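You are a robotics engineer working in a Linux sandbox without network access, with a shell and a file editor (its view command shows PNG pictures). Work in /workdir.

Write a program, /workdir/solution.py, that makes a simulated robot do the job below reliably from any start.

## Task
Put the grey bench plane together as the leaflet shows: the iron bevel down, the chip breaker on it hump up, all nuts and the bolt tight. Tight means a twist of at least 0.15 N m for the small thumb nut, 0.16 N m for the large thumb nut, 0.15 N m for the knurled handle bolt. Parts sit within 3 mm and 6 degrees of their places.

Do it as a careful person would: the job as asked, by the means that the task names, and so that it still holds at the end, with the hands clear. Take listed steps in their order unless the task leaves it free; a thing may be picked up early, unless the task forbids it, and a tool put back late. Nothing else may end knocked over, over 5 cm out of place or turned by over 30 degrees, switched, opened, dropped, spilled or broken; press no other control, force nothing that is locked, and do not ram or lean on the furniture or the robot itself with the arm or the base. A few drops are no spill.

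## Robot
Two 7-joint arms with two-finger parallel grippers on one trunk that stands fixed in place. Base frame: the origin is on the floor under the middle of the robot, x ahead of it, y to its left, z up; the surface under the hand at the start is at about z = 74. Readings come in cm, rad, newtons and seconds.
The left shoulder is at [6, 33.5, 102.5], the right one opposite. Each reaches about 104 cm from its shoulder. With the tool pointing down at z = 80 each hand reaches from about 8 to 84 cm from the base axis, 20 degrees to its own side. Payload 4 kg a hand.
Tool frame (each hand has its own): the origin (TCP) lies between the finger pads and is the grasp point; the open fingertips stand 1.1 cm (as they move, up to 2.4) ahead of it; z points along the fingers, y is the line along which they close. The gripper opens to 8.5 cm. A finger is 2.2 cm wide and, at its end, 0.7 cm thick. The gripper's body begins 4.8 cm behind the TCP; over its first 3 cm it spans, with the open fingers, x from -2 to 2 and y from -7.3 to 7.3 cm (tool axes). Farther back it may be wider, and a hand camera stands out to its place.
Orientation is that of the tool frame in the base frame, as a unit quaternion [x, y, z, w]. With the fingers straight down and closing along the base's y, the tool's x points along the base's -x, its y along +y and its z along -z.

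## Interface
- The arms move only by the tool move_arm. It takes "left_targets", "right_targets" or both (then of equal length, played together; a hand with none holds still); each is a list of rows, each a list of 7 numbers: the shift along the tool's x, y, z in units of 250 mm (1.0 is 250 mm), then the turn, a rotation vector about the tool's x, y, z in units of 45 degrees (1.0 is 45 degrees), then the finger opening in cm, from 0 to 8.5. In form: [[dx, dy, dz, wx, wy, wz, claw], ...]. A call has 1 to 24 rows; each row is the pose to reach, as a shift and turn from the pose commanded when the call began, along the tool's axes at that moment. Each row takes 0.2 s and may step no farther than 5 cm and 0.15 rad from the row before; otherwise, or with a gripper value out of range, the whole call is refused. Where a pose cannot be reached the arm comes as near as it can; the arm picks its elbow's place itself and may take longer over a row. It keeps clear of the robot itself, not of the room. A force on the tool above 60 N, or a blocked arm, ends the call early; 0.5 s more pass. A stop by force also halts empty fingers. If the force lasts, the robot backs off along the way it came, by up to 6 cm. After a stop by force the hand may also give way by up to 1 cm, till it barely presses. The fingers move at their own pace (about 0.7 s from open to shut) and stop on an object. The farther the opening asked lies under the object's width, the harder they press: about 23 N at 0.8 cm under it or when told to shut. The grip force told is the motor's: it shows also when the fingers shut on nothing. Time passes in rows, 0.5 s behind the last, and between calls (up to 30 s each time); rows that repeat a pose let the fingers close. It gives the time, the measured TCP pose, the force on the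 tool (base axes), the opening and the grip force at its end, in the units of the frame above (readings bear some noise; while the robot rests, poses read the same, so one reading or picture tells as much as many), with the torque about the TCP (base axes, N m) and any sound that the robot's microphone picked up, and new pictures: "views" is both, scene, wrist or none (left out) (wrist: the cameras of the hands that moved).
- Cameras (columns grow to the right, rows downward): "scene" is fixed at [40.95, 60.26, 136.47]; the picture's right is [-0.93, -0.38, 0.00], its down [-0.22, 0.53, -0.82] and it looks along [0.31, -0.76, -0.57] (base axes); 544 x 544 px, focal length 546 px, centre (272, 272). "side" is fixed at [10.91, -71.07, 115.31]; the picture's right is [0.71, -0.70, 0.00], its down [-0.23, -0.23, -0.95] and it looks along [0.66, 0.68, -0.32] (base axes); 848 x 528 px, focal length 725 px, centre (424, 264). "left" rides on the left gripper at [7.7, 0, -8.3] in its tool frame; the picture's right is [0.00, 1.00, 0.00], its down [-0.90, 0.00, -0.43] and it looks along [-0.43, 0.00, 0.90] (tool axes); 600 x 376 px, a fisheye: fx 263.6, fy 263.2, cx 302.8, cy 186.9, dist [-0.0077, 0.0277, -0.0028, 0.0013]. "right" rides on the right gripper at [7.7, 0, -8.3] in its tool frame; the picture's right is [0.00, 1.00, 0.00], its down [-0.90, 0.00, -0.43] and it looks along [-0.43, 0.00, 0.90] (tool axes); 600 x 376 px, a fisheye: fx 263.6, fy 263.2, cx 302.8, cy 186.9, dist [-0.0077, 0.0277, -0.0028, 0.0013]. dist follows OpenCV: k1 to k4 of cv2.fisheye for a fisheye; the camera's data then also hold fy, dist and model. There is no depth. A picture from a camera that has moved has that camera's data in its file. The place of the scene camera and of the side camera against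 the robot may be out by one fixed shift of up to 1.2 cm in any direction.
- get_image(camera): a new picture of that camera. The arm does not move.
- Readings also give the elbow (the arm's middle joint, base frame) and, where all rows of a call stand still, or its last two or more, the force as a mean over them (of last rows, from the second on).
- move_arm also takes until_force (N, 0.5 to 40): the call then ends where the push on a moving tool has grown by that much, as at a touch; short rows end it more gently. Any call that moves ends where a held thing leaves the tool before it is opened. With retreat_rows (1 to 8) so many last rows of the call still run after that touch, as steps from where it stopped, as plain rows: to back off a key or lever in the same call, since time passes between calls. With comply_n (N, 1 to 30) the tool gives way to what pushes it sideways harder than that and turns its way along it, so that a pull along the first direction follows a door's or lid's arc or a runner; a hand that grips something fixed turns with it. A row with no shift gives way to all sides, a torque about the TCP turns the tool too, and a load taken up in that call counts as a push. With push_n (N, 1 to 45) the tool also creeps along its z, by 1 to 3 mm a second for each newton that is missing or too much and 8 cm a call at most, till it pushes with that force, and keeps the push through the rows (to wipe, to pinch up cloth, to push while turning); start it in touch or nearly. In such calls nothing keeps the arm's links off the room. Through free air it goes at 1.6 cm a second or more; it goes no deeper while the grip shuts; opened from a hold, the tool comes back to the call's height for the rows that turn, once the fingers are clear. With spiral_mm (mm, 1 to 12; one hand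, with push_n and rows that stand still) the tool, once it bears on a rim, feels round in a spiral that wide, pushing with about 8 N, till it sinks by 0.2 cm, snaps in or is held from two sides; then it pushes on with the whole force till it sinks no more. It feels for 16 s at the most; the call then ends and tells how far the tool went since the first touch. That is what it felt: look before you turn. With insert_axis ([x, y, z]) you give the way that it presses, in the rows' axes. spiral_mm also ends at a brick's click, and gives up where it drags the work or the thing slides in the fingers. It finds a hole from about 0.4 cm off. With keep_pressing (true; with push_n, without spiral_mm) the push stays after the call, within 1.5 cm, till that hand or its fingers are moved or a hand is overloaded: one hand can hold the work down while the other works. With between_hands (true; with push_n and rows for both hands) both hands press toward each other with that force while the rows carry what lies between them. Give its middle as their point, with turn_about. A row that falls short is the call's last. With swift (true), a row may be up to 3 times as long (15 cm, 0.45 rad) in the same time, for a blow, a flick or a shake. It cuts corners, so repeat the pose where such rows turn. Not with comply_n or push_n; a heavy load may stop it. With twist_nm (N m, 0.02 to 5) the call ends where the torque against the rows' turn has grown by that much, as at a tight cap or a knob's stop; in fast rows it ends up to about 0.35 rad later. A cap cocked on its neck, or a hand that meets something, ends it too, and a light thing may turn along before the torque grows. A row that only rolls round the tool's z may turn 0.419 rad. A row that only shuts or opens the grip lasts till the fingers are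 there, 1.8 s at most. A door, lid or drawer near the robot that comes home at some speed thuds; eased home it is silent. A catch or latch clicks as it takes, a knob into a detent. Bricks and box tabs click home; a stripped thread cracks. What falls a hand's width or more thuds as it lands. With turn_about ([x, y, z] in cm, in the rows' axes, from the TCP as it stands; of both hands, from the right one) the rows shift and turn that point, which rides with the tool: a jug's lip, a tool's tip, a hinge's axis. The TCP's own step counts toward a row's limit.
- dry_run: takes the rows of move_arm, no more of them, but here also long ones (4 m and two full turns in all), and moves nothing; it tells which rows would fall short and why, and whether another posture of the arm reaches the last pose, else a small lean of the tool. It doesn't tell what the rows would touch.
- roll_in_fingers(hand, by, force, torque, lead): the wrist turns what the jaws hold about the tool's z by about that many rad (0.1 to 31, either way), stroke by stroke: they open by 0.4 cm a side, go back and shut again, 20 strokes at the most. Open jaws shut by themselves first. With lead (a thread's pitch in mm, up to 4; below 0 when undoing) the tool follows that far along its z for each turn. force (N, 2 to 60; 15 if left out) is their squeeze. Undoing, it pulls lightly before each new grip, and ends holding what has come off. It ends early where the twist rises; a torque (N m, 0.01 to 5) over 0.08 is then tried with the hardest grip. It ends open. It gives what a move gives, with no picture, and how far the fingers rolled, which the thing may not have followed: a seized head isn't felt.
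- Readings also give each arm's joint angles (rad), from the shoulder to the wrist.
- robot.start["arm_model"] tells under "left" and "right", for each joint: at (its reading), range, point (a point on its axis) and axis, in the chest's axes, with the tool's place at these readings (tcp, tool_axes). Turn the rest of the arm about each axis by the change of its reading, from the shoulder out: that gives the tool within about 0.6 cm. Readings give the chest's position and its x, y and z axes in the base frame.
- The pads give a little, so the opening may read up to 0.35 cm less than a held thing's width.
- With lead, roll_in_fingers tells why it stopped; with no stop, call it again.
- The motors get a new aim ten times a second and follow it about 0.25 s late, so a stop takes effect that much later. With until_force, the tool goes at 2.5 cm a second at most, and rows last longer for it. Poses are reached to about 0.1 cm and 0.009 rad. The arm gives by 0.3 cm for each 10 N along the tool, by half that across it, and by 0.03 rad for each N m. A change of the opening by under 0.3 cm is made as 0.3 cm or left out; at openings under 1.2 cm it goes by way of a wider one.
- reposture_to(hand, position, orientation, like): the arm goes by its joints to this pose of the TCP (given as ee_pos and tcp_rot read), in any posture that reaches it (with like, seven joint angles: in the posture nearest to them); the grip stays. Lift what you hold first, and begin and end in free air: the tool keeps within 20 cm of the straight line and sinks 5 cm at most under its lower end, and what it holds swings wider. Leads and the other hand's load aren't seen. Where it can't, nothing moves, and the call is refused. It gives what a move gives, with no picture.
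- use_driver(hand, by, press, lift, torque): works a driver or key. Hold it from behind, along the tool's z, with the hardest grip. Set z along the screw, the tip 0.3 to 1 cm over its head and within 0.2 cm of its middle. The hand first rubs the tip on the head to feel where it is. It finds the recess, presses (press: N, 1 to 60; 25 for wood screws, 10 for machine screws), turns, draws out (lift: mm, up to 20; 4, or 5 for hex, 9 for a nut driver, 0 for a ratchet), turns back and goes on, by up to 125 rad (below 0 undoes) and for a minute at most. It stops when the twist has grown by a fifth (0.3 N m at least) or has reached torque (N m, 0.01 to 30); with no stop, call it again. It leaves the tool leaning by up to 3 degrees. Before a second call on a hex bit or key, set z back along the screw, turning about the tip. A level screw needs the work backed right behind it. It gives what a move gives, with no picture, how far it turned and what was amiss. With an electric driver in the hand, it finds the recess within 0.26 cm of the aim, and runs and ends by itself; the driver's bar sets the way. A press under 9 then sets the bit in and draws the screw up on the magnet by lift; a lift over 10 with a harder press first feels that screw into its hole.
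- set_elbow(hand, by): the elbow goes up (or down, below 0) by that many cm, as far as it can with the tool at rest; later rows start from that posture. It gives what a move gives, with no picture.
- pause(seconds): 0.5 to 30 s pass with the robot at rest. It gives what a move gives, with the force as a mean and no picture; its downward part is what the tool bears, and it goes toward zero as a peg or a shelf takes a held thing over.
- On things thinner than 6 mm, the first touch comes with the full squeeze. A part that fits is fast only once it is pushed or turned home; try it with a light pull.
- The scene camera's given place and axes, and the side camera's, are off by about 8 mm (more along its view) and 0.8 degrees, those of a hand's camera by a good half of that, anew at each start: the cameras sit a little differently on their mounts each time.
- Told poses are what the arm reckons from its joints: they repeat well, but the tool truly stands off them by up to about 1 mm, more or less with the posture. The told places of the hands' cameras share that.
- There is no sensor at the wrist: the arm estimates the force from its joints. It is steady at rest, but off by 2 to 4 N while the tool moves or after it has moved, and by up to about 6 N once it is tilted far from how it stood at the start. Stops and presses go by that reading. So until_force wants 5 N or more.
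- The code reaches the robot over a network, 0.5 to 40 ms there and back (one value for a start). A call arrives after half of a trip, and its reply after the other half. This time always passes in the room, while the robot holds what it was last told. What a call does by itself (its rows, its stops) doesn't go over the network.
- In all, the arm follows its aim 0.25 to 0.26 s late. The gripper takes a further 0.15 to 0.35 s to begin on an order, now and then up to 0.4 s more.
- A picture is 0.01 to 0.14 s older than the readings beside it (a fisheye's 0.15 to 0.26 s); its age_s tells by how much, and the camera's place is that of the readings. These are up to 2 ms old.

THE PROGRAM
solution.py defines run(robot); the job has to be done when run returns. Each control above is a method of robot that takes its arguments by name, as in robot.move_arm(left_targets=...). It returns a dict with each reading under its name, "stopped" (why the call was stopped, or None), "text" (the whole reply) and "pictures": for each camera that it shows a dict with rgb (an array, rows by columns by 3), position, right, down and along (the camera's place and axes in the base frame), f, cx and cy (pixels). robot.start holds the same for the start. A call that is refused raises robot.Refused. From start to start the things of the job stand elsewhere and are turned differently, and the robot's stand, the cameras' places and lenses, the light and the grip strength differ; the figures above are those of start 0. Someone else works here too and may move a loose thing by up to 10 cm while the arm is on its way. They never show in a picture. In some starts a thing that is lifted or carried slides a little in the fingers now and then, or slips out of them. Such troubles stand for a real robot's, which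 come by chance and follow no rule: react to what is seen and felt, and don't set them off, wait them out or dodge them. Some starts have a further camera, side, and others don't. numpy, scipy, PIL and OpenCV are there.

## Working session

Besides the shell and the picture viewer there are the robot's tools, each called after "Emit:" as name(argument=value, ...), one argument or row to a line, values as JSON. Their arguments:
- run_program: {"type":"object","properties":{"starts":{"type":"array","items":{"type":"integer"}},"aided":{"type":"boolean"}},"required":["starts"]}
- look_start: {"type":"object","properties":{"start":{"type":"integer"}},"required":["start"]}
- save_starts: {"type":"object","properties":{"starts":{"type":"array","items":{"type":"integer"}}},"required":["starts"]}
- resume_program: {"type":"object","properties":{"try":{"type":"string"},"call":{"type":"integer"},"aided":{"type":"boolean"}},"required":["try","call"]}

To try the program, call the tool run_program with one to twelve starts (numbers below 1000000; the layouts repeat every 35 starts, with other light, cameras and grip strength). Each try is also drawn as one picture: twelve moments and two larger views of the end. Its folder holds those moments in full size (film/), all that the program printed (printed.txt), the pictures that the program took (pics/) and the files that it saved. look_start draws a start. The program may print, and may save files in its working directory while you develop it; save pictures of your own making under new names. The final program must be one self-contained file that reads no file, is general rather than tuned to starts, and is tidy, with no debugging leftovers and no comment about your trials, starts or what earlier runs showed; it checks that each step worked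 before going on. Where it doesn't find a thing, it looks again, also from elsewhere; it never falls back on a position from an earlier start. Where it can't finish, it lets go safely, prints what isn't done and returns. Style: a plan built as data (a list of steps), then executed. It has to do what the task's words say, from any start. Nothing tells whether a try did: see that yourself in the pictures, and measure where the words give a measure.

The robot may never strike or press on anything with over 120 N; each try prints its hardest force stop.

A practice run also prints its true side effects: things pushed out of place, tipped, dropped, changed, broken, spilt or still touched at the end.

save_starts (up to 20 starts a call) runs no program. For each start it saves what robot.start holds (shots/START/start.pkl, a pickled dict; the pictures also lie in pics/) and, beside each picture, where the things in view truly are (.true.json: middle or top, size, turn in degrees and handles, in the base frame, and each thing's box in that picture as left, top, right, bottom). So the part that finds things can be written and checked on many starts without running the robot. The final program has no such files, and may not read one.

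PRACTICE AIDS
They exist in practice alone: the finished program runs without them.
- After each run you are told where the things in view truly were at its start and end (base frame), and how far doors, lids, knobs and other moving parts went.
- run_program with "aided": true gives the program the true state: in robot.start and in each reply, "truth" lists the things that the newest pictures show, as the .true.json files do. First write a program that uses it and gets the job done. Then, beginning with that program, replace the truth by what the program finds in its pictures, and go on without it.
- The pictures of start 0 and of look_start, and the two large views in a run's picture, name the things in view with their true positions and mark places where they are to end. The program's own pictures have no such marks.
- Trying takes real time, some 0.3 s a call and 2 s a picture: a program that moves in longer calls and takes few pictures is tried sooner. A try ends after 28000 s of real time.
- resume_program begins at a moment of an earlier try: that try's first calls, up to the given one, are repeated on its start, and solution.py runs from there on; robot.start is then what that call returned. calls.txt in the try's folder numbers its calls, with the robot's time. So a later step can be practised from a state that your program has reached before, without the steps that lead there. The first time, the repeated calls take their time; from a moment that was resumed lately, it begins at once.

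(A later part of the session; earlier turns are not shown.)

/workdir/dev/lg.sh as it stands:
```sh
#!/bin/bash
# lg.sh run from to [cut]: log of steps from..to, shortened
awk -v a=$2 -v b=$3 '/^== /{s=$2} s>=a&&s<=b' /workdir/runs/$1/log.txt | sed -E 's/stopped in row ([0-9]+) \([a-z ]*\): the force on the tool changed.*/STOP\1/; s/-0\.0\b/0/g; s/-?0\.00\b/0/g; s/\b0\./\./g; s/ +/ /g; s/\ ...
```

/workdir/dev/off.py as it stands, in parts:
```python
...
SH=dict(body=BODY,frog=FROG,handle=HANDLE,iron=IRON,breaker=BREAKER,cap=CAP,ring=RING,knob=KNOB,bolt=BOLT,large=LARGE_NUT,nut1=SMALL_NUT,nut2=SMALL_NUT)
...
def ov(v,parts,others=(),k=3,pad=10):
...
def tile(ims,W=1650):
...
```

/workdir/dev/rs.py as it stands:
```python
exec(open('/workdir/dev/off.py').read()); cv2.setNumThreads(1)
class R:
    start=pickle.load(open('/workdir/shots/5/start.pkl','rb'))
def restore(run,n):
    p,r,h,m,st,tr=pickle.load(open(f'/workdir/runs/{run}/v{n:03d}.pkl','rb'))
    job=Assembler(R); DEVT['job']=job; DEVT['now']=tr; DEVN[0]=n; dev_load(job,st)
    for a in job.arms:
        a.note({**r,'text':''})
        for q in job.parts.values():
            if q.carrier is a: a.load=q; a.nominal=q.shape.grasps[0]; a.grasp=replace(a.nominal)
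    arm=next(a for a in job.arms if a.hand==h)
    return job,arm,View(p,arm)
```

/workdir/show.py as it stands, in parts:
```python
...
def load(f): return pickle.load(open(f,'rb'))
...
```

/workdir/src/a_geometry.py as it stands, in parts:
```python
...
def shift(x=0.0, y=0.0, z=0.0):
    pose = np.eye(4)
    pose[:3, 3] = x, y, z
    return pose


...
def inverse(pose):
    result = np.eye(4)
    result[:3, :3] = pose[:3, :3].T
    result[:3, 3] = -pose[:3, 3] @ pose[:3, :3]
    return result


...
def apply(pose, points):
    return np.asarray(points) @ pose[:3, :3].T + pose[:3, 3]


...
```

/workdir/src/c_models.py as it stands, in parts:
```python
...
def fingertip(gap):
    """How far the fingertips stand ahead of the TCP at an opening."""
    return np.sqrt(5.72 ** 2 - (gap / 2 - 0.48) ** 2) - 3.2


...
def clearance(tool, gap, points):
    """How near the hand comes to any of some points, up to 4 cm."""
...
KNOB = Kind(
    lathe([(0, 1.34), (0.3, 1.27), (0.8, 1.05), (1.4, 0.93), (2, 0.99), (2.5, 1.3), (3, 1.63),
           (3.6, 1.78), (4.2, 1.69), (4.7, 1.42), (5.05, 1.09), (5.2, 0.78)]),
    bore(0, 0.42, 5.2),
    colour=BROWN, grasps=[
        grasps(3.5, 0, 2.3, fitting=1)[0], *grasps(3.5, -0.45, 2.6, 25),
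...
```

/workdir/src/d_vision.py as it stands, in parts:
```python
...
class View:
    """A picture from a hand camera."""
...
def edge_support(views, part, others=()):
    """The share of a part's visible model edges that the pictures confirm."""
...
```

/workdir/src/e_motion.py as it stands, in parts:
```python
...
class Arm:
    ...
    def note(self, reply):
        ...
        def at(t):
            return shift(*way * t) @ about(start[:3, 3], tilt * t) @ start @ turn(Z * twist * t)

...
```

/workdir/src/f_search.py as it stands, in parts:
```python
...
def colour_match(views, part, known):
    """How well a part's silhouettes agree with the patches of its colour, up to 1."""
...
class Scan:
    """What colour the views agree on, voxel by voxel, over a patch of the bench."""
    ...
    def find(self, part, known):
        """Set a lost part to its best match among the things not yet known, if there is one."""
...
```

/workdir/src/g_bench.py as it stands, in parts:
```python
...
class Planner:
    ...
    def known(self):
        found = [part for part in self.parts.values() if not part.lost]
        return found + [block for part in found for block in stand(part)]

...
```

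```bash
cd /workdir && dev/lg.sh 027_start50 1 1 170 | grep -v prospects; dev/lg.sh 027_start50 10 10 170;  dev/lg.sh 027_start50 13 14 150 | grep -vE "plane|inspect|hover" | head -32; echo; dev/lg.sh 027_start63 1 1 170 | grep -v prospects;  dev/lg.sh 027_start63 14 14 170 | head -14
```

```text
== 1 stand the body within reach t=116 call=58 real=405
 route right g0 .98*.93 of .93 False
 148s v19 body locate s=.83 [64.16 -9.92 73.91|-.1 .0 74.9] err [-.04 -.11 -.08] tilt 0 yaw 75.0
 152s v20 body locate s=.81 [64.22 -9.88 74.01|-.2 -.1 74.8] err [.02 -.08 .02] tilt 0 yaw 75.0
 157s grab F [-2.5 -.9 .8] gap 6.15 22.7
 158s v21 body load .04 [-.02 -.03 .11|-.1 -.3 0] s=.79 err [.02 -.09 .02] tilt 0 yaw 75.0
 168s v22 body load .04 [.01 -.02 .11|-.1 -.2 -.1] s=.80 err [.01 .03 .06] tilt 0 yaw -90.0
 171s put down [-.01 .11 -.12|-.2 .2 .2] F [-.4 3.1 -7.3] gap 6.15 22.5 STOP8
== 10 lay the lever cap on the chip breaker t=815 call=417 real=1204
 route left g0 .89*.25 of .22 False
 818s v69 cap locate s=.80 [53.35 19.87 75.60|.2 .2 -91.2] err [.04 -.06 .02] tilt 0 yaw -91.0
 821s v70 cap locate s=.77 [53.35 19.88 75.58|.2 .2 -91.2] err [.05 -.06 .] tilt 0 yaw -91.0
 826s grab F [-.3 -.6 -.4] gap 2.48 22.7
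 827s v71 cap load .04 [-.08 -.01 .06|.0 -.2 .0] s=.67 err [.04 -.08 .02] tilt 0 yaw -91.0
 831s !! stopped in row 8 (left hand): the held thing left the tool; the commanded pose is now the measured one
Trying to lay the lever cap on the chip breaker: it slipped out of the fingers.
== 10 lay the lever cap on the chip breaker t=832 call=431 real=1223
 find 1.79 .89 [54.28 8.85 74.00|.0 .0 -91.1]
 route left g0 .61*.25 of .15 False
 857s v75 cap locate s=.89 [54.27 8.82 73.99|.0 .0 -91.2] err [-.03 -.01 .] tilt 0 yaw -91.0
 859s v76 cap locate s=.85 [54.26 8.83 73.97|.0 .1 -91.1] err [-.04 -. -.01] tilt 0 yaw -91.0
 864s grab F [-1.1 -1.6 .3] gap 2.52 22.8
 865s v77 cap load .05 [-.03 .02 .04|.0 -.5 .1] s=.71 err [.02 . .02] tilt 0 yaw -91.0
 drift left [-.553 .284 -1.012 -.028 1.261 -.351 -.937] [-.321 1.08 -1.012 1.611 .141 .536 1.239]
 drift left [-.364 .207 -.979 -.029 1.069 -.187 -.553] [-.175 1.239 -.979 1.042 .157 .904 1.306]
 873s v79 cap load .05 [-.05 .01 .04|.0 -1.0 .1] s=.71 err [-.01 .09 -.07] tilt 46 yaw -91.0
 873s v79 body plane s=.89 [61.34 -5.42 73.98|.0 .0 -90.7] err [.04 .18 -.01] tilt 0 yaw -91.0
 drift left [-.471 .254 -.997 -.027 1.179 -.283 -.767] [-.267 1.173 -.997 1.361 .148 .689 1.29]
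 878s v80 cap load .01 [-.05 0 .03|.0 -.9 0] s=.77 err [.01 .01 -.06] tilt 47 yaw -91.0
 878s v80 body plane s=.91 [61.34 -5.41 73.99|0 .0 -90.7] err [.04 .19 .] tilt 0 yaw -91.0
 878s hover [0 -.01 -.07|-.2 -.3 0] F [-1.4 -1.1 -2.2] gap 2.52 22.7
 884s lower -.08 [.02 .04 -.07|-.1 .2 -.1] F [-1.5 .3 -.4] gap 2.48 22.8 STOP18
 887s v81 body plane s=.56 [61.36 -5.46 74.03|.0 .0 -90.8] err [.06 .14 .04] tilt 0 yaw -91.0
 887s v81 cap inspect [-.01 0 .22|.3 .4 .3] s=.74 err [.02 .17 .27] tilt 45 yaw -91.0
== 13 put the ring on the front stud t=1070 call=543 real=1570
 route right g1 .95*.09 of .17 ('[46.50 0 74.00|.0 0 .0]', False)
 drift right [-.269 .234 -1.4 .01 1.319 .373 -.253] [.038 1.344 -1.4 .649 1.682 1.604 1.7]
 1085s v91 ring locate s=.90 [78.40 -28.36 73.97|.0 0 135.1] err [-. -.06 -.03] tilt 0 yaw 57.0
 drift right [-.403 .352 -1.401 -.004 1.311 .592 -.358] [-.173 1.398 -1.401 .981 1.719 1.531 1.552]
 1087s v92 ring locate s=.93 [78.45 -28.40 73.97|.1 0 135.4] err [.05 -.1 -.03] tilt 0 yaw 57.0
 1092s grab F [-.5 .4 -.9] gap 3.13 22.6
 1093s v93 ring load .06 [0 .02 .02|0 .1 .0] s=.87 err [.07 -.16 -.01] tilt 0 yaw 58.0
 drift right [-.351 .197 -1.011 .005 .819 .2 -.456] [.356 1.274 -1.011 .998 .853 1.655 -.387]
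 1102s v94 ring load .06 [.02 .02 .02|-.1 .9 .0] s=.70 err [-.08 -.11 .02] tilt 4 yaw -31.0
 1104s put down [-.10 .06 -.13|.1 0 0] F [.1 1.7 3.1] gap 3.09 22.6
 route left g0 1.00*.18 of .18 False
 drift right [-1.209 .336 -1.574 -.029 .378 .077 -.433] [-1.829 .372 -1.574 1.752 .375 1.4 -.513]
 1117s v95 ring locate s=.82 [46.62 .15 74.00|0 0 -45.0] err [.02 .05 -.] tilt 0 yaw -31.0
 1121s v96 ring locate s=.89 [46.60 .16 73.97|0 0 -45.5] err [-. .06 -.03] tilt 0 yaw -31.0
 1126s grab F [-.8 -1.5 -.2] gap 3.09 23.2
 1127s v97 ring load .06 [-.01 -.04 -.02|.0 .4 .0] s=.84 err [-.04 .08 -.03] tilt 0 yaw -31.0
 1135s v99 ring load .09 [.07 -.01 -.02|.0 .6 .0] s=.94 err [.01 -.02 .01] tilt 0 yaw 14.0
 1141s v100 ring load .02 [.05 -.03 -.02|.1 .6 .0] s=.89 err [.02 .05 -.04] tilt 0 yaw 14.0
 1150s lower .02 [-.05 .01 .02|.5 -.1 89.8] F [-1.3 -2.4 1.2] gap 3.09 22.9 STOP21
== 14 put the knob on the ring t=1154 call=598 real=1669
 route right g3 .93*.46 of .89 ('[46.50 0 74.00|.0 0 .0]', False)
 drift right [-.359 .136 -.754 -.011 1.007 -.195 -.634] [-.546 1.052 -.754 1.258 .054 .539 -2.152]
 1172s v102 knob locate s=.91 [88.97 -28.29 74.00|.0 0 -135.8] err [.17 .11 -.] tilt 0 yaw -16.0
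 1174s v103 knob locate s=.95 [88.85 -28.35 74.10|0 .0 -135.7] err [.05 .05 .1] tilt 0 yaw -16.0
 1180s grab F [-.5 -.7 .2] gap 3.36 23.0
 1181s v104 knob load .01 [.11 0 -.14|0 .2 .0] s=.83 err [.04 -.05 .1] tilt 0 yaw -16.0
 1187s SHORT [-10.80 -2.58 -6.59|-2.5 .8 -2.8][1.705 .703 1.208 2.073 -.873 .243 -3.081] F [-.6 .4 -.3] gap 3.36 23.0
reposture refused
Trying to put the knob on the ring: the arm does not get there.
== 14 put the knob on the ring t=1188 call=614 real=1708
 route right g10 1.00*.46 of .92 ('[46.50 0 74.00|.0 0 .0]', False)

== 1 stand the body within reach t=117 call=58 real=409
 route left g4 .18*.49 of .18 False
 158s v19 body locate s=.91 [76.58 12.03 73.91|.3 .2 88.0] err [-.1 -.07 -.08] tilt 0 yaw 88.0
 160s v20 body locate s=.90 [76.60 12.01 73.91|.2 .1 88.0] err [-.08 -.09 -.08] tilt 0 yaw 88.0
 166s grab F [1. 1.6 .3] gap 6.16 24.0
 167s v21 body load .05 [-.04 0 .05|-.1 .1 .1] s=.82 err [-.02 -.11 -.03] tilt 0 yaw 88.0
 175s SHORT [-5.86 -7.22 -7.46|-4.3 12.5 -41.4][.513 .848 -.291 1.155 .429 1.358 -.014] F [1. 1.4 -7.6] gap 6.16 24.1
 SLID? .31 .13
 183s v22 body load .13 [.51 -.03 .21|.0 -5.1 .0] s=.84 err [.01 .04 -.02] tilt 5 yaw -90.0
 186s put down [-.06 0 -.04|.0 -.2 .3] F [-.3 -3.2 -6.5] gap 6.16 23.8
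== 14 put the knob on the ring t=1214 call=590 real=1713
 route right g0 .74*.92 of .86 False
 drift right [-.289 .247 -1.337 -.039 1.186 .264 -.375] [-.398 1.246 -1.337 .684 1.196 1.684 -.796]
 1222s v92 knob locate s=.93 [75.18 -35.90 74.00|.0 .0 -30.2] err [-.02 . -.] tilt 0 yaw 93.0
 drift right [-.236 .2 -1.272 -.032 1.2 .218 -.313] [-.267 1.346 -1.272 .578 1.208 1.604 -.81]
 1225s v93 knob locate s=.95 [75.18 -35.93 74.03|.0 .0 -29.6] err [-.02 -.04 .03] tilt 0 yaw 93.0
 1230s grab F [-.2 1.8 1.5] gap 3.41 23.6
 1232s v94 knob load .03 [-.21 .02 -.06|.1 -.5 .0] s=.90 err [.02 . .04] tilt 0 yaw 92.0
 1237s !! stopped in row 15 (right hand): the held thing left the tool; the commanded pose is now the measured one
Trying to put the knob on the ring: it slipped out of the fingers.
== 14 put the knob on the ring t=1238 call=605 real=1743
 drift right [-.974 .822 -1.995 -.034 .779 .432 -1.018] [-1.597 .855 -1.995 1.747 .775 1.761 -1.086]
 find 1.34 .54 [47.48 -9.68 75.32|-32.6 78.4 36.9]
 route right g0 0*.92 of 0 False
```

```bash
cd /workdir && dev/lg.sh 027_start69 0 1 170 | grep -v prospects | head -30; dev/lg.sh 027_start53 14 14 170 | head -3; python3 -c "
import cv2,numpy as np,glob
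fs=['runs/027_start69/o019.jpg','runs/027_start69/o020.jpg','runs/027_start69/o022.jpg',sorted(glob.glob('runs/027_start63/pics/*'))[-2]]
print(fs)
fs[3]=[f for f in sorted(glob.glob('runs/027_start63/pics/*.png'))][-2]
ims=[cv2.resize(cv2.imread(f),(780,489),interpolation=cv2.INTER_AREA) for f in fs]
cv2.imwrite('/tmp/a.png',np.vstack([np.hstack(ims[:2]),np.hstack(ims[2:])]))"
```

```text
== 0 look over the bench t=0 call=0 real=0
 mounts .741257 [.11 .34 .38|0 .1 .1] [-.03 .35 .26|-.1 -.3 -.1]
 mounts .76121217 [.37 .25 .47|-.2 -.2 .0] [.06 .28 .27|-.2 -.5 -.1]
 find 1.53 .86 [39.48 -16.42 74.00|.0 .0 -89.8]
 find 1.58 .85 [45.99 8.74 75.12|15.0 -86.1 -139.0]
 find 1.74 .91 [58.94 42.58 75.60|0 0 -90.0]
 find 1.61 .81 [42.74 38.47 75.60|0 0 -90.3]
 find 1.59 .95 [75.34 -17.09 74.00|.0 0 .2]
 find 1.77 .89 [49.96 40.50 75.60|.0 0 -90.1]
 find 1.52 .92 [61.01 -18.47 74.60|0 .0 .1]
 find 1.66 .92 [69.07 32.76 74.00|.0 .0 -.9]
 find 1.83 .95 [45.38 5.95 74.80|1.6 180.0 .0]
 find 1.65 .93 [67.18 16.02 74.00|.0 .0 -.1]
 find 1.69 .97 [54.68 .08 74.00|.0 .0 -.3]
 mounts .75331074 [.23 .37 .55|.1 .0 .1] [.01 .22 .34|-.3 -.4 -.1]
== 1 stand the body within reach t=116 call=58 real=423
 158s v19 handle locate s=.90 [45.94 8.76 75.06|14.9 -86.0 -139.0] err [-.08 .06 -.01] tilt 63 yaw -161.0
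 163s v20 handle locate s=.91 [45.96 8.79 75.04|14.8 -86.1 -139.1] err [-.05 .09 -.03] tilt 63 yaw -161.0
 168s grab F [1.7 .6 2.7] gap 3.68 24.0
Trying to stand the body within reach: the fingers missed it.
== 1 stand the body within reach t=170 call=71 real=479
 186s v21 handle locate s=.91 [45.53 8.56 75.03|11.7 -88.2 -142.5] err [-. .08 -.04] tilt 63 yaw -166.0
 189s v22 handle locate s=.90 [45.51 8.58 75.04|11.6 -88.1 -142.6] err [-.02 .1 -.02] tilt 63 yaw -166.0
 194s grab F [1.6 -.8 2.] gap 3.68 23.7
Trying to stand the body within reach: the fingers missed it.
== 1 stand the body within reach t=197 call=82 real=516
 209s v23 handle locate s=.91 [45.04 8.48 75.04|8.6 -90.1 -145.7] err [.07 .08 -.02] tilt 63 yaw -170.0
 211s v24 handle locate s=.90 [45.03 8.48 75.04|8.6 -90.1 -145.7] err [.06 .08 -.02] tilt 63 yaw -170.0
 216s grab F [1.9 1.8 1.1] gap 3.68 24.0
Trying to stand the body within reach: the fingers missed it.
== 14 put the knob on the ring t=1128 call=548 real=1602
 route right g0 0*0 of 0 False
Trying to put the knob on the ring: no hand can get it there.
['runs/027_start69/o019.jpg', 'runs/027_start69/o020.jpg', 'runs/027_start69/o022.jpg', 'runs/027_start63/pics/667_left.json']
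```

View /tmp/a.png

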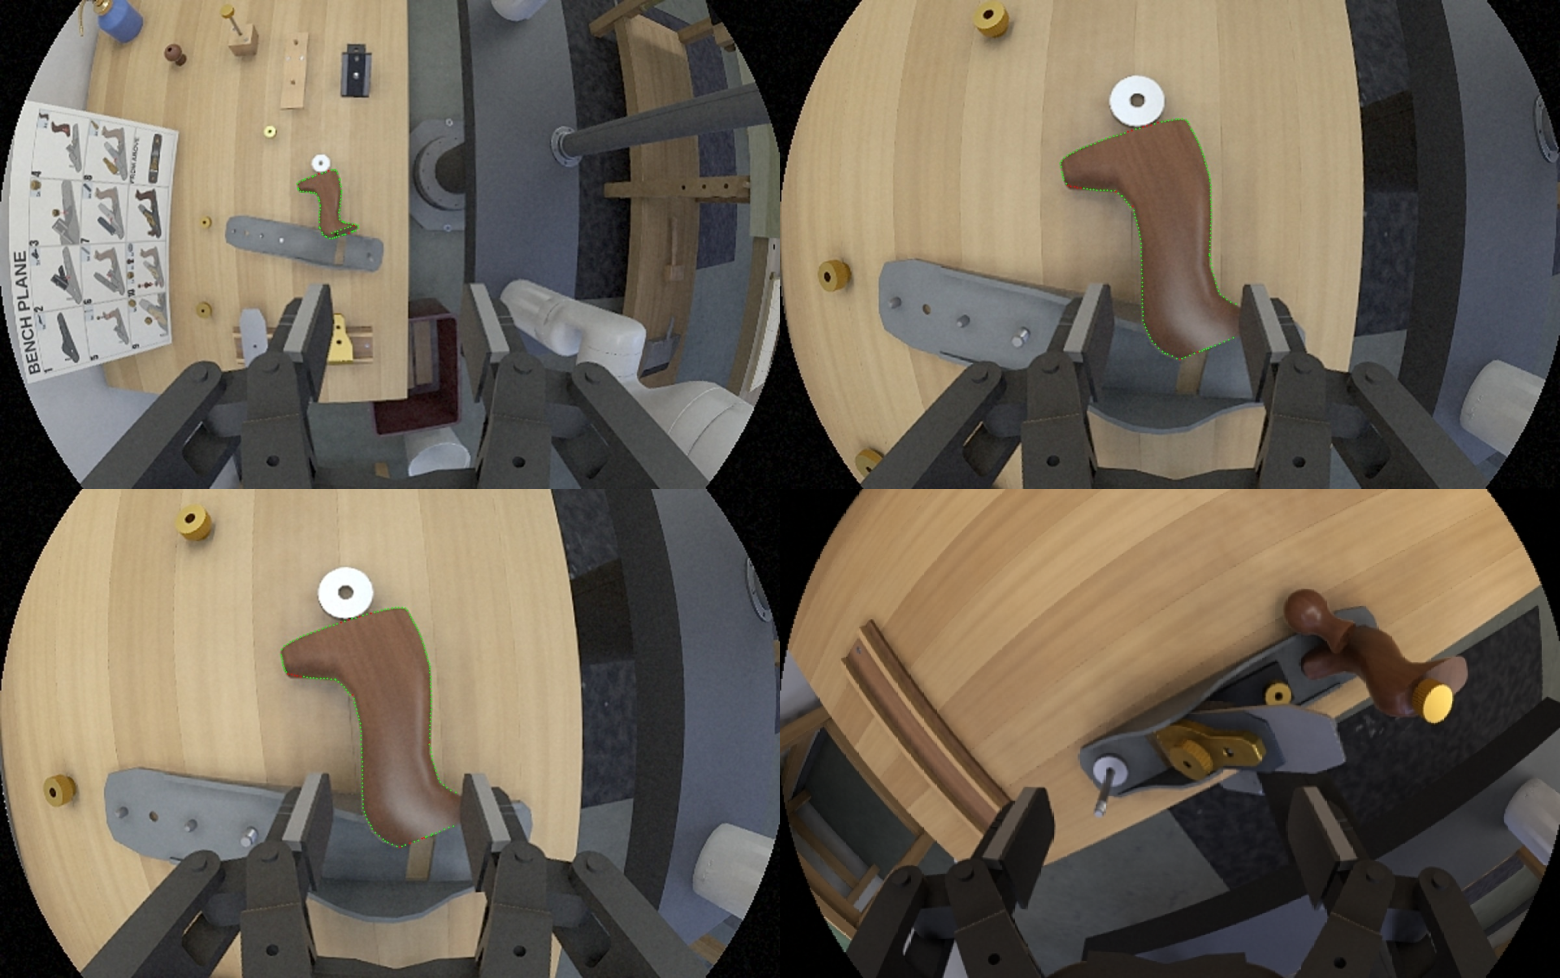

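```bash
cd /workdir && cat > /tmp/t.py <<'E'
exec(open('/workdir/dev/rs.py').read())
for k,K in list(SH.items())[:-1]:
    out=[]
    for i,g in enumerate(K.grasps):
        P=apply(inverse(g.tool),np.r_[K.points,K.skin]); t=fingertip(g.width); P=P[(abs(P[:,0])<1.15)&(P[:,2]<t)&(P[:,2]>t-3.8)&(abs(P[:,1])<g.opening/2+1.3)]
        if abs(np.ptp(P[:,1])-g.width)>.1 or abs(P[:,1].max()+P[:,1].min())>.2: out.append(f'g{i} {g.width}: {P[:,1].min():.2f}..{P[:,1].max():.2f}')
        c=min(clearance(g.tool@shift(z=-b),g.opening,K.skin) for b in (0,1,2,4))
        if c<.3: out.append(f'g{i} self {c:.2f}')
    print(k,out)
E
cat >> dev/rs.py <<'E'
def views_of(run,ns):
    job,arm,v=restore(run,ns[0]); vs=[]
    for n in ns:
        p,r,h=pickle.load(open(f'/workdir/runs/{run}/v{n:03d}.pkl','rb'))[:3]; a=next(a for a in job.arms if a.hand==h); a.note({**r,'text':''}); vs.append(View(p,a))
    return job,vs
E
cat >> /tmp/t.py <<'E'
job,vs=views_of('027_start63',[95,96,97]); p=job.parts['knob']; last=p.middle; print(last,[t for t in DEVT['now'] if 'plane knob' in t['name']])
sc=Scan(vs,last[:2]-22,last[:2]+22); sc.find(p,job.known())
for m,s,T in sc.fits: print(round(m,2),round(s,2),apply(T,KNOB.middle),T[2,2].round(2))
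p.pose=at(49.4,-7.4,74,0); p.lost=True; print(colour_match(vs,p,job.known()),edge_support(vs,p,job.known()))
tile([ov(v,[p],job.known(),pad=50) for v in vs])
E
OMP_NUM_THREADS=1 python3 /tmp/t.py
```

```text
body ['g7 self 0.00']
frog ['g2 self 0.00', 'g3 self 0.00']
handle ['g8 3.25: -1.89..1.68', 'g9 3.25: -1.68..1.89', 'g10 3.25: -1.73..2.05', 'g10 self 0.15', 'g11 3.25: -2.05..1.73', 'g11 self 0.15', 'g12 3.25: -1.73..2.05', 'g12 self 0.25', 'g13 3.25: -2.05..1.73', 'g13 self 0.25', 'g14 3.25: -1.89..1.68', 'g15 3.25: -1.68..1.89']
iron []
breaker []
cap []
ring []
knob []
bolt []
large ['g9 self 0.19']
nut1 []
[54.43  2.22 84.55] [{'name': 'plane knob', 'centre': [49.4, -7.4, 76.6], 'size': [3.5, 3.5, 5.2], 'yaw': 96.0, 'tilt': 132, 'foot_top_z': [73.1, 80.1]}]
   find 1.34 0.54 [47.48 -9.68 75.32|-32.6 78.4 36.9]
1.34 0.54 [49.297 -7.849 75.632] 0.12
0.73 0.2 [48.862 -7.473 75.632] 0.12
1.07 0.41 [49.985 -7.196 76.6  ] -1.0
1.29 0.49 [49.243 -6.473 75.632] 0.12
1.34 0.54 [49.002 -7.071 75.632] 0.12
1.02 0.43 [49.774 -6.116 75.632] 0.12
0.5 0.12 [49.761 -7.714 75.632] 0.12
0.8 0.37 [50.374 -8.11  75.632] 0.12
0.6 0.15 [49.205 -7.194 76.6  ] 1.0
0.5 0.19 [49.055 -7.743 75.632] 0.12
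1.24 0.56 [49.287 -7.786 75.574] 0.25
0.82 0.31 [49.178 -7.114 76.921] 0.79
1.13 0.45 [49.628 -7.072 76.765] -0.93
1.17 0.49 [49.262 -6.491 75.566] 0.25
1.22 0.54 [49.339 -7.738 75.52 ] 0.36
0.49568677892373064 0.14383909
```

View /tmp/a.png

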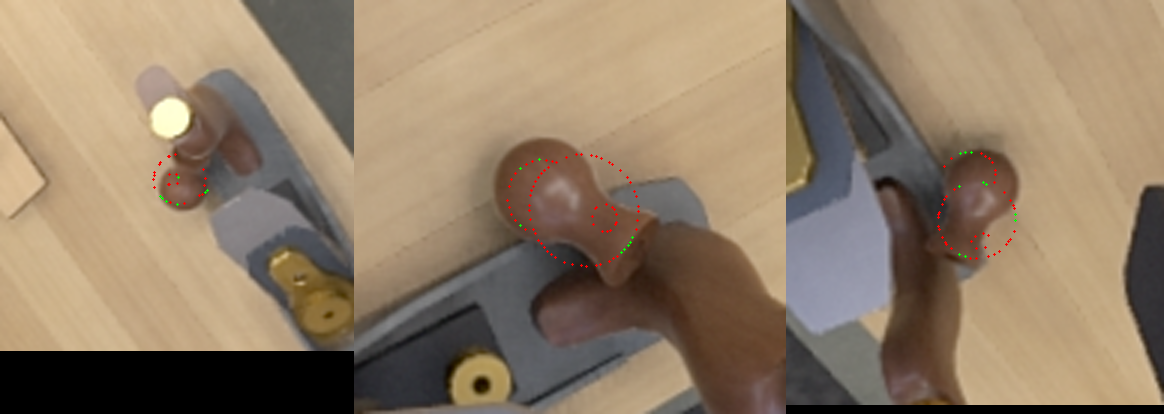

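```bash
cd /workdir && wc -l src/* && cat build.sh
```

```text
   75 src/a_geometry.py
  150 src/b_shapes.py
  180 src/c_models.py
  240 src/d_vision.py
  160 src/e_motion.py
  272 src/f_search.py
  405 src/g_bench.py
  362 src/h_job.py
   67 src/z_dev.py
 1911 total
#!/bin/bash
# build.sh            -> development solution.py (log.txt, pictures, watchdog)
# build.sh state.pkl  -> the same, resuming from a saved step
# build.sh final      -> the finished program
cd /workdir
if [ "$1" = final ]; then cat src/[a-y]_*.py | grep -v '# DEV$' > solution.py
else cat src/[a-z]_*.py > solution.py
  [ -n "$1" ] && python3 -c "import zlib;print('BLOB=',repr(zlib.compress(open('$1','rb').read())))" >> solution.py
  [ -n "$2" ] && cat $2 >> solution.py
fi
python3 -m py_compile solution.py && wc -l solution.py
```

```bash
cd /workdir && cat src/a_geometry.py src/b_shapes.py
```

```text
import copy
import itertools
from dataclasses import dataclass, replace

import cv2
import numpy as np
from scipy import ndimage
from scipy.spatial import ConvexHull, cKDTree
from scipy.spatial.transform import Rotation


# ---------------------------------------------------------------- geometry

X, Y, Z = np.eye(3)
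DEG = np.pi / 180
norm = np.linalg.norm


def unit(v):
    return v / (norm(v, axis=-1, keepdims=True) + 1e-20)


def ramp(value, zero, one):
    return np.clip((value - zero) / (one - zero), 0, 1)


def shift(x=0.0, y=0.0, z=0.0):
    pose = np.eye(4)
    pose[:3, 3] = x, y, z
    return pose


def turn(rotvec):
    pose = np.eye(4)
    pose[:3, :3] = cv2.Rodrigues(np.array(rotvec, float))[0]
    return pose


def rotvec_of(pose):
    return Rotation.from_matrix(pose[:3, :3]).as_rotvec()


def inverse(pose):
    result = np.eye(4)
    result[:3, :3] = pose[:3, :3].T
    result[:3, 3] = -pose[:3, 3] @ pose[:3, :3]
    return result


def rigid(pose):
    """A pose freed of the rounding errors that products of poses pile up."""
    return shift(*pose[:3, 3]) @ turn(rotvec_of(pose))


def apply(pose, points):
    return np.asarray(points) @ pose[:3, :3].T + pose[:3, 3]


def swing(a, b):
    """The shortest rotation vector that takes direction a to direction b."""
    axis = np.cross(a, b + 1e-8 * X)
    return unit(axis) * np.arctan2(norm(axis), np.dot(a, b))


def about(point, rotvec):
    """A turn about an axis through a point."""
    return shift(*point) @ turn(rotvec) @ shift(*-np.asarray(point))


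DOWN = turn(X * np.pi)


def pointing_down(x, y, z, yaw):
    """The tool pointing down, with its camera on the side that the yaw names."""
    return shift(x, y, z) @ turn(Z * yaw) @ DOWN


# ------------------------------------------------------------ solid models

def oval(corners=32, power=2.0):
    angle = (np.arange(corners) + 0.5) * 2 * np.pi / corners
    points = np.stack([np.cos(angle), np.sin(angle)], 1)
    return np.sign(points) * np.abs(points) ** (2 / power)


class Loft:
    """An outline swept along z through levels (z, x offset, x scale, y scale)."""

    def __init__(self, outline, levels, pose=np.eye(4), hollow=False):
        self.outline = np.array(outline, float)
        self.levels = np.array(levels, float)
        self.pose, self.hollow = pose, hollow
        z, offset, sx, sy = self.levels.T[:, :, None]
        ox, oy = self.outline.T
        self.rings = apply(pose, np.stack([offset + sx * ox, sy * oy, z + 0 * ox], -1))

    def edges(self):
        """Every mesh edge as its two ends and the normals of its two faces."""
        here, ahead = self.rings, np.roll(self.rings, -1, 1)
        side = unit(np.cross(ahead[1:] - here[:-1], here[1:] - ahead[:-1]))
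        cap = np.broadcast_to(self.pose[:3, 2], side[:1].shape)
        faces = np.concatenate([-cap, -side if self.hollow else side, cap])
        found = [np.stack([here, ahead, faces[:-1], faces[1:]], 2)]
        if not self.hollow:
            found.append(np.stack([here[:-1], here[1:], side, np.roll(side, 1, 1)], 2))
        return np.concatenate([group.reshape(-1, 4, 3) for group in found])

    def contains(self, points):
        x, y, z = apply(inverse(self.pose), points).T
        heights = self.levels[:, 0]
        offset, sx, sy = (np.interp(z, heights, column) for column in self.levels.T[1:])
        scale = 500 / np.abs(self.outline).max()
        mask = np.zeros((1024, 1024), np.uint8)
        cv2.fillPoly(mask, [np.rint(self.outline * scale + 512).astype(np.int32)], 1)
        col, row = (np.clip(np.rint(v * scale + 512), 0, 1023).astype(int)
                    for v in ((x - offset) / sx, y / sy))
        return (mask[row, col] > 0) & (z >= heights[0]) & (z <= heights[-1])


def lathe(profile, pose=np.eye(4), hollow=False):
    """A round solid from (z, radius) pairs."""
    return Loft(oval(), [(z, 0, r, r) for z, r in profile], pose, hollow)


def bore(x, radius, top):
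    return lathe([(0, radius), (top, radius)], shift(x), hollow=True)


def bar(sections, pose=np.eye(4)):
    """A solid of rectangular sections (x, bottom, top, half width)."""
    levels = [(x, -(low + high) / 2, (high - low) / 2, half) for x, low, high, half in sections]
    return Loft([(-1, -1), (1, -1), (1, 1), (-1, 1)], levels, pose @ turn(Y * np.pi / 2))


def pin(radius, height, pose, taper=0.1):
    return lathe([(0, radius), (height - taper, radius), (height, radius - 0.11)], pose)


class Shape:
    """A union of lofts: edge samples for fitting, voxels for hiding, skin for clearance."""

    CELL = 0.1

    def __init__(self, *lofts, spacing=0.2):
        edges = np.concatenate([loft.edges() for loft in lofts])
        length = norm(edges[:, 1] - edges[:, 0], axis=1)
        count = np.maximum(1, np.rint(length / spacing)).astype(int)
        start, end, self.face_a, self.face_b = np.repeat(edges, count, 0).transpose(1, 0, 2)
        part = np.concatenate([(np.arange(n) + 0.5) / n for n in count])
        self.points = start + (end - start) * part[:, None]
        self.tangents = unit(end - start)
        self.sharp = np.sum(self.face_a * self.face_b, 1) < 0.55
        self.corners = np.concatenate([loft.rings.reshape(-1, 3) for loft in lofts])
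        self.slabs = [np.concatenate(pair) for loft in lofts if not loft.hollow
                      for pair in zip(loft.rings, loft.rings[1:])]
        self.low = self.corners.min(0) - 1.5 * self.CELL
        self.middle = (self.corners.min(0) + self.corners.max(0)) / 2
        self.radius = norm(self.corners - self.middle, axis=1).max()
        self.voxels = np.zeros(self.cells(self.corners.max(0)) + 3, bool)
        for loft in lofts:
            cells = self.cells(loft.rings.reshape(-1, 3))
            cells = np.argwhere(np.ones(np.ptp(cells, axis=0) + 1, bool)) + cells.min(0)
            inside = cells[loft.contains(cells * self.CELL + self.low)]
            self.voxels[tuple(inside.T)] = not loft.hollow
        skin = np.argwhere(self.voxels & ~ndimage.binary_erosion(self.voxels))
        skin = np.random.default_rng(0).permutation(skin)
        self.skin = skin[np.unique(skin // 4, axis=0, return_index=True)[1]] * self.CELL + self.low

    def cells(self, points):
        return np.rint((points - self.low) / self.CELL).astype(int)

    def hides(self, points, eye):
        """Which points the shape hides from an eye, all in the shape's frame."""
        ray = eye - points + 1e-9
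        bounds = np.array([self.low, self.low + (np.array(self.voxels.shape) - 1) * self.CELL])
        crossing = (bounds[:, None] - points) / ray
        enter = np.maximum(crossing.min(0).max(1), 0)
        leave = np.minimum(crossing.max(0).min(1), 1)
        hidden = leave > enter
        if hidden.any():
            steps = int(((leave - enter) * norm(ray, axis=1)).max() / (1.5 * self.CELL)) + 2
            along = np.linspace(enter[hidden], leave[hidden], steps)[..., None]
            cells = self.cells(points[hidden] + along * ray[hidden])
            hidden[hidden] = self.voxels[cells[..., 0], cells[..., 1], cells[..., 2]].any(0)
        return hidden

    def contour(self, eye):
        """The edge samples that show from an eye: points, tangents and points just outside."""
        ray = unit(eye - self.points)
        a, b = np.sum(ray * self.face_a, 1), np.sum(ray * self.face_b, 1)
        keep = np.flatnonzero((a * b < 0) | (self.sharp & (np.minimum(a, b) > 0.1)))
        outside = self.points[keep] + 0.11 * unit(self.face_a[keep] + self.face_b[keep])
        shown = ~self.hides(outside, eye)
        return self.points[keep[shown]], self.tangents[keep[shown]], outside[shown]


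class Kind(Shape):
    """The shape of a loose part, with what it takes to find and to hold it.

    perch is the height at which its stand keeps it, if it has one; twins are the turns that
    leave it looking the same."""

    def __init__(self, *lofts, colour, grasps, perch=None):
        super().__init__(*lofts)
        self.colour, self.grasps, self.perch = colour, grasps, perch
        self.round = all(np.ptp(norm(loft.rings[..., :2], axis=2), axis=1).max() < 0.01
                         for loft in lofts)
        self.twins = [turn(Z * k * 15 * DEG) for k in range(24 if self.round else 1)]
        if self.round and np.ptp(lofts[0].levels[:, 2]) == 0:
            self.twins += [about(self.middle, X * np.pi) @ twin for twin in self.twins]
        self.rests = self.resting_poses()
        self.stances = self.rests + ([shift(z=perch) @ self.rests[0]] if perch else [])

    def resting_poses(self):
        """The ways to lie on a plane, upright first, with the centre of mass over the origin."""
        centre = np.argwhere(self.voxels).mean(0) * self.CELL + self.low
        faces = ConvexHull(self.corners - centre).equations
        found, cone = [(-Z, centre[2])], unit(np.c_[0.4 * oval(180), np.ones(180)])
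        for *normal, offset in sorted(faces.tolist(), key=lambda face: -face[3]):
            tipped = apply(turn(swing(Z, normal)), cone)
            stable = ((self.corners - centre) @ tipped.T).max(0).min() > -offset - 0.01
            down = np.array([norm(normal[:2]), 0, normal[2]] if self.round else normal)
            if stable and all(down @ known < 0.9 for known, _ in found):
                found.append((down, -offset))
        return [shift(z=height) @ turn(swing(down, -Z)) @ shift(*-centre) for down, height in found]
```

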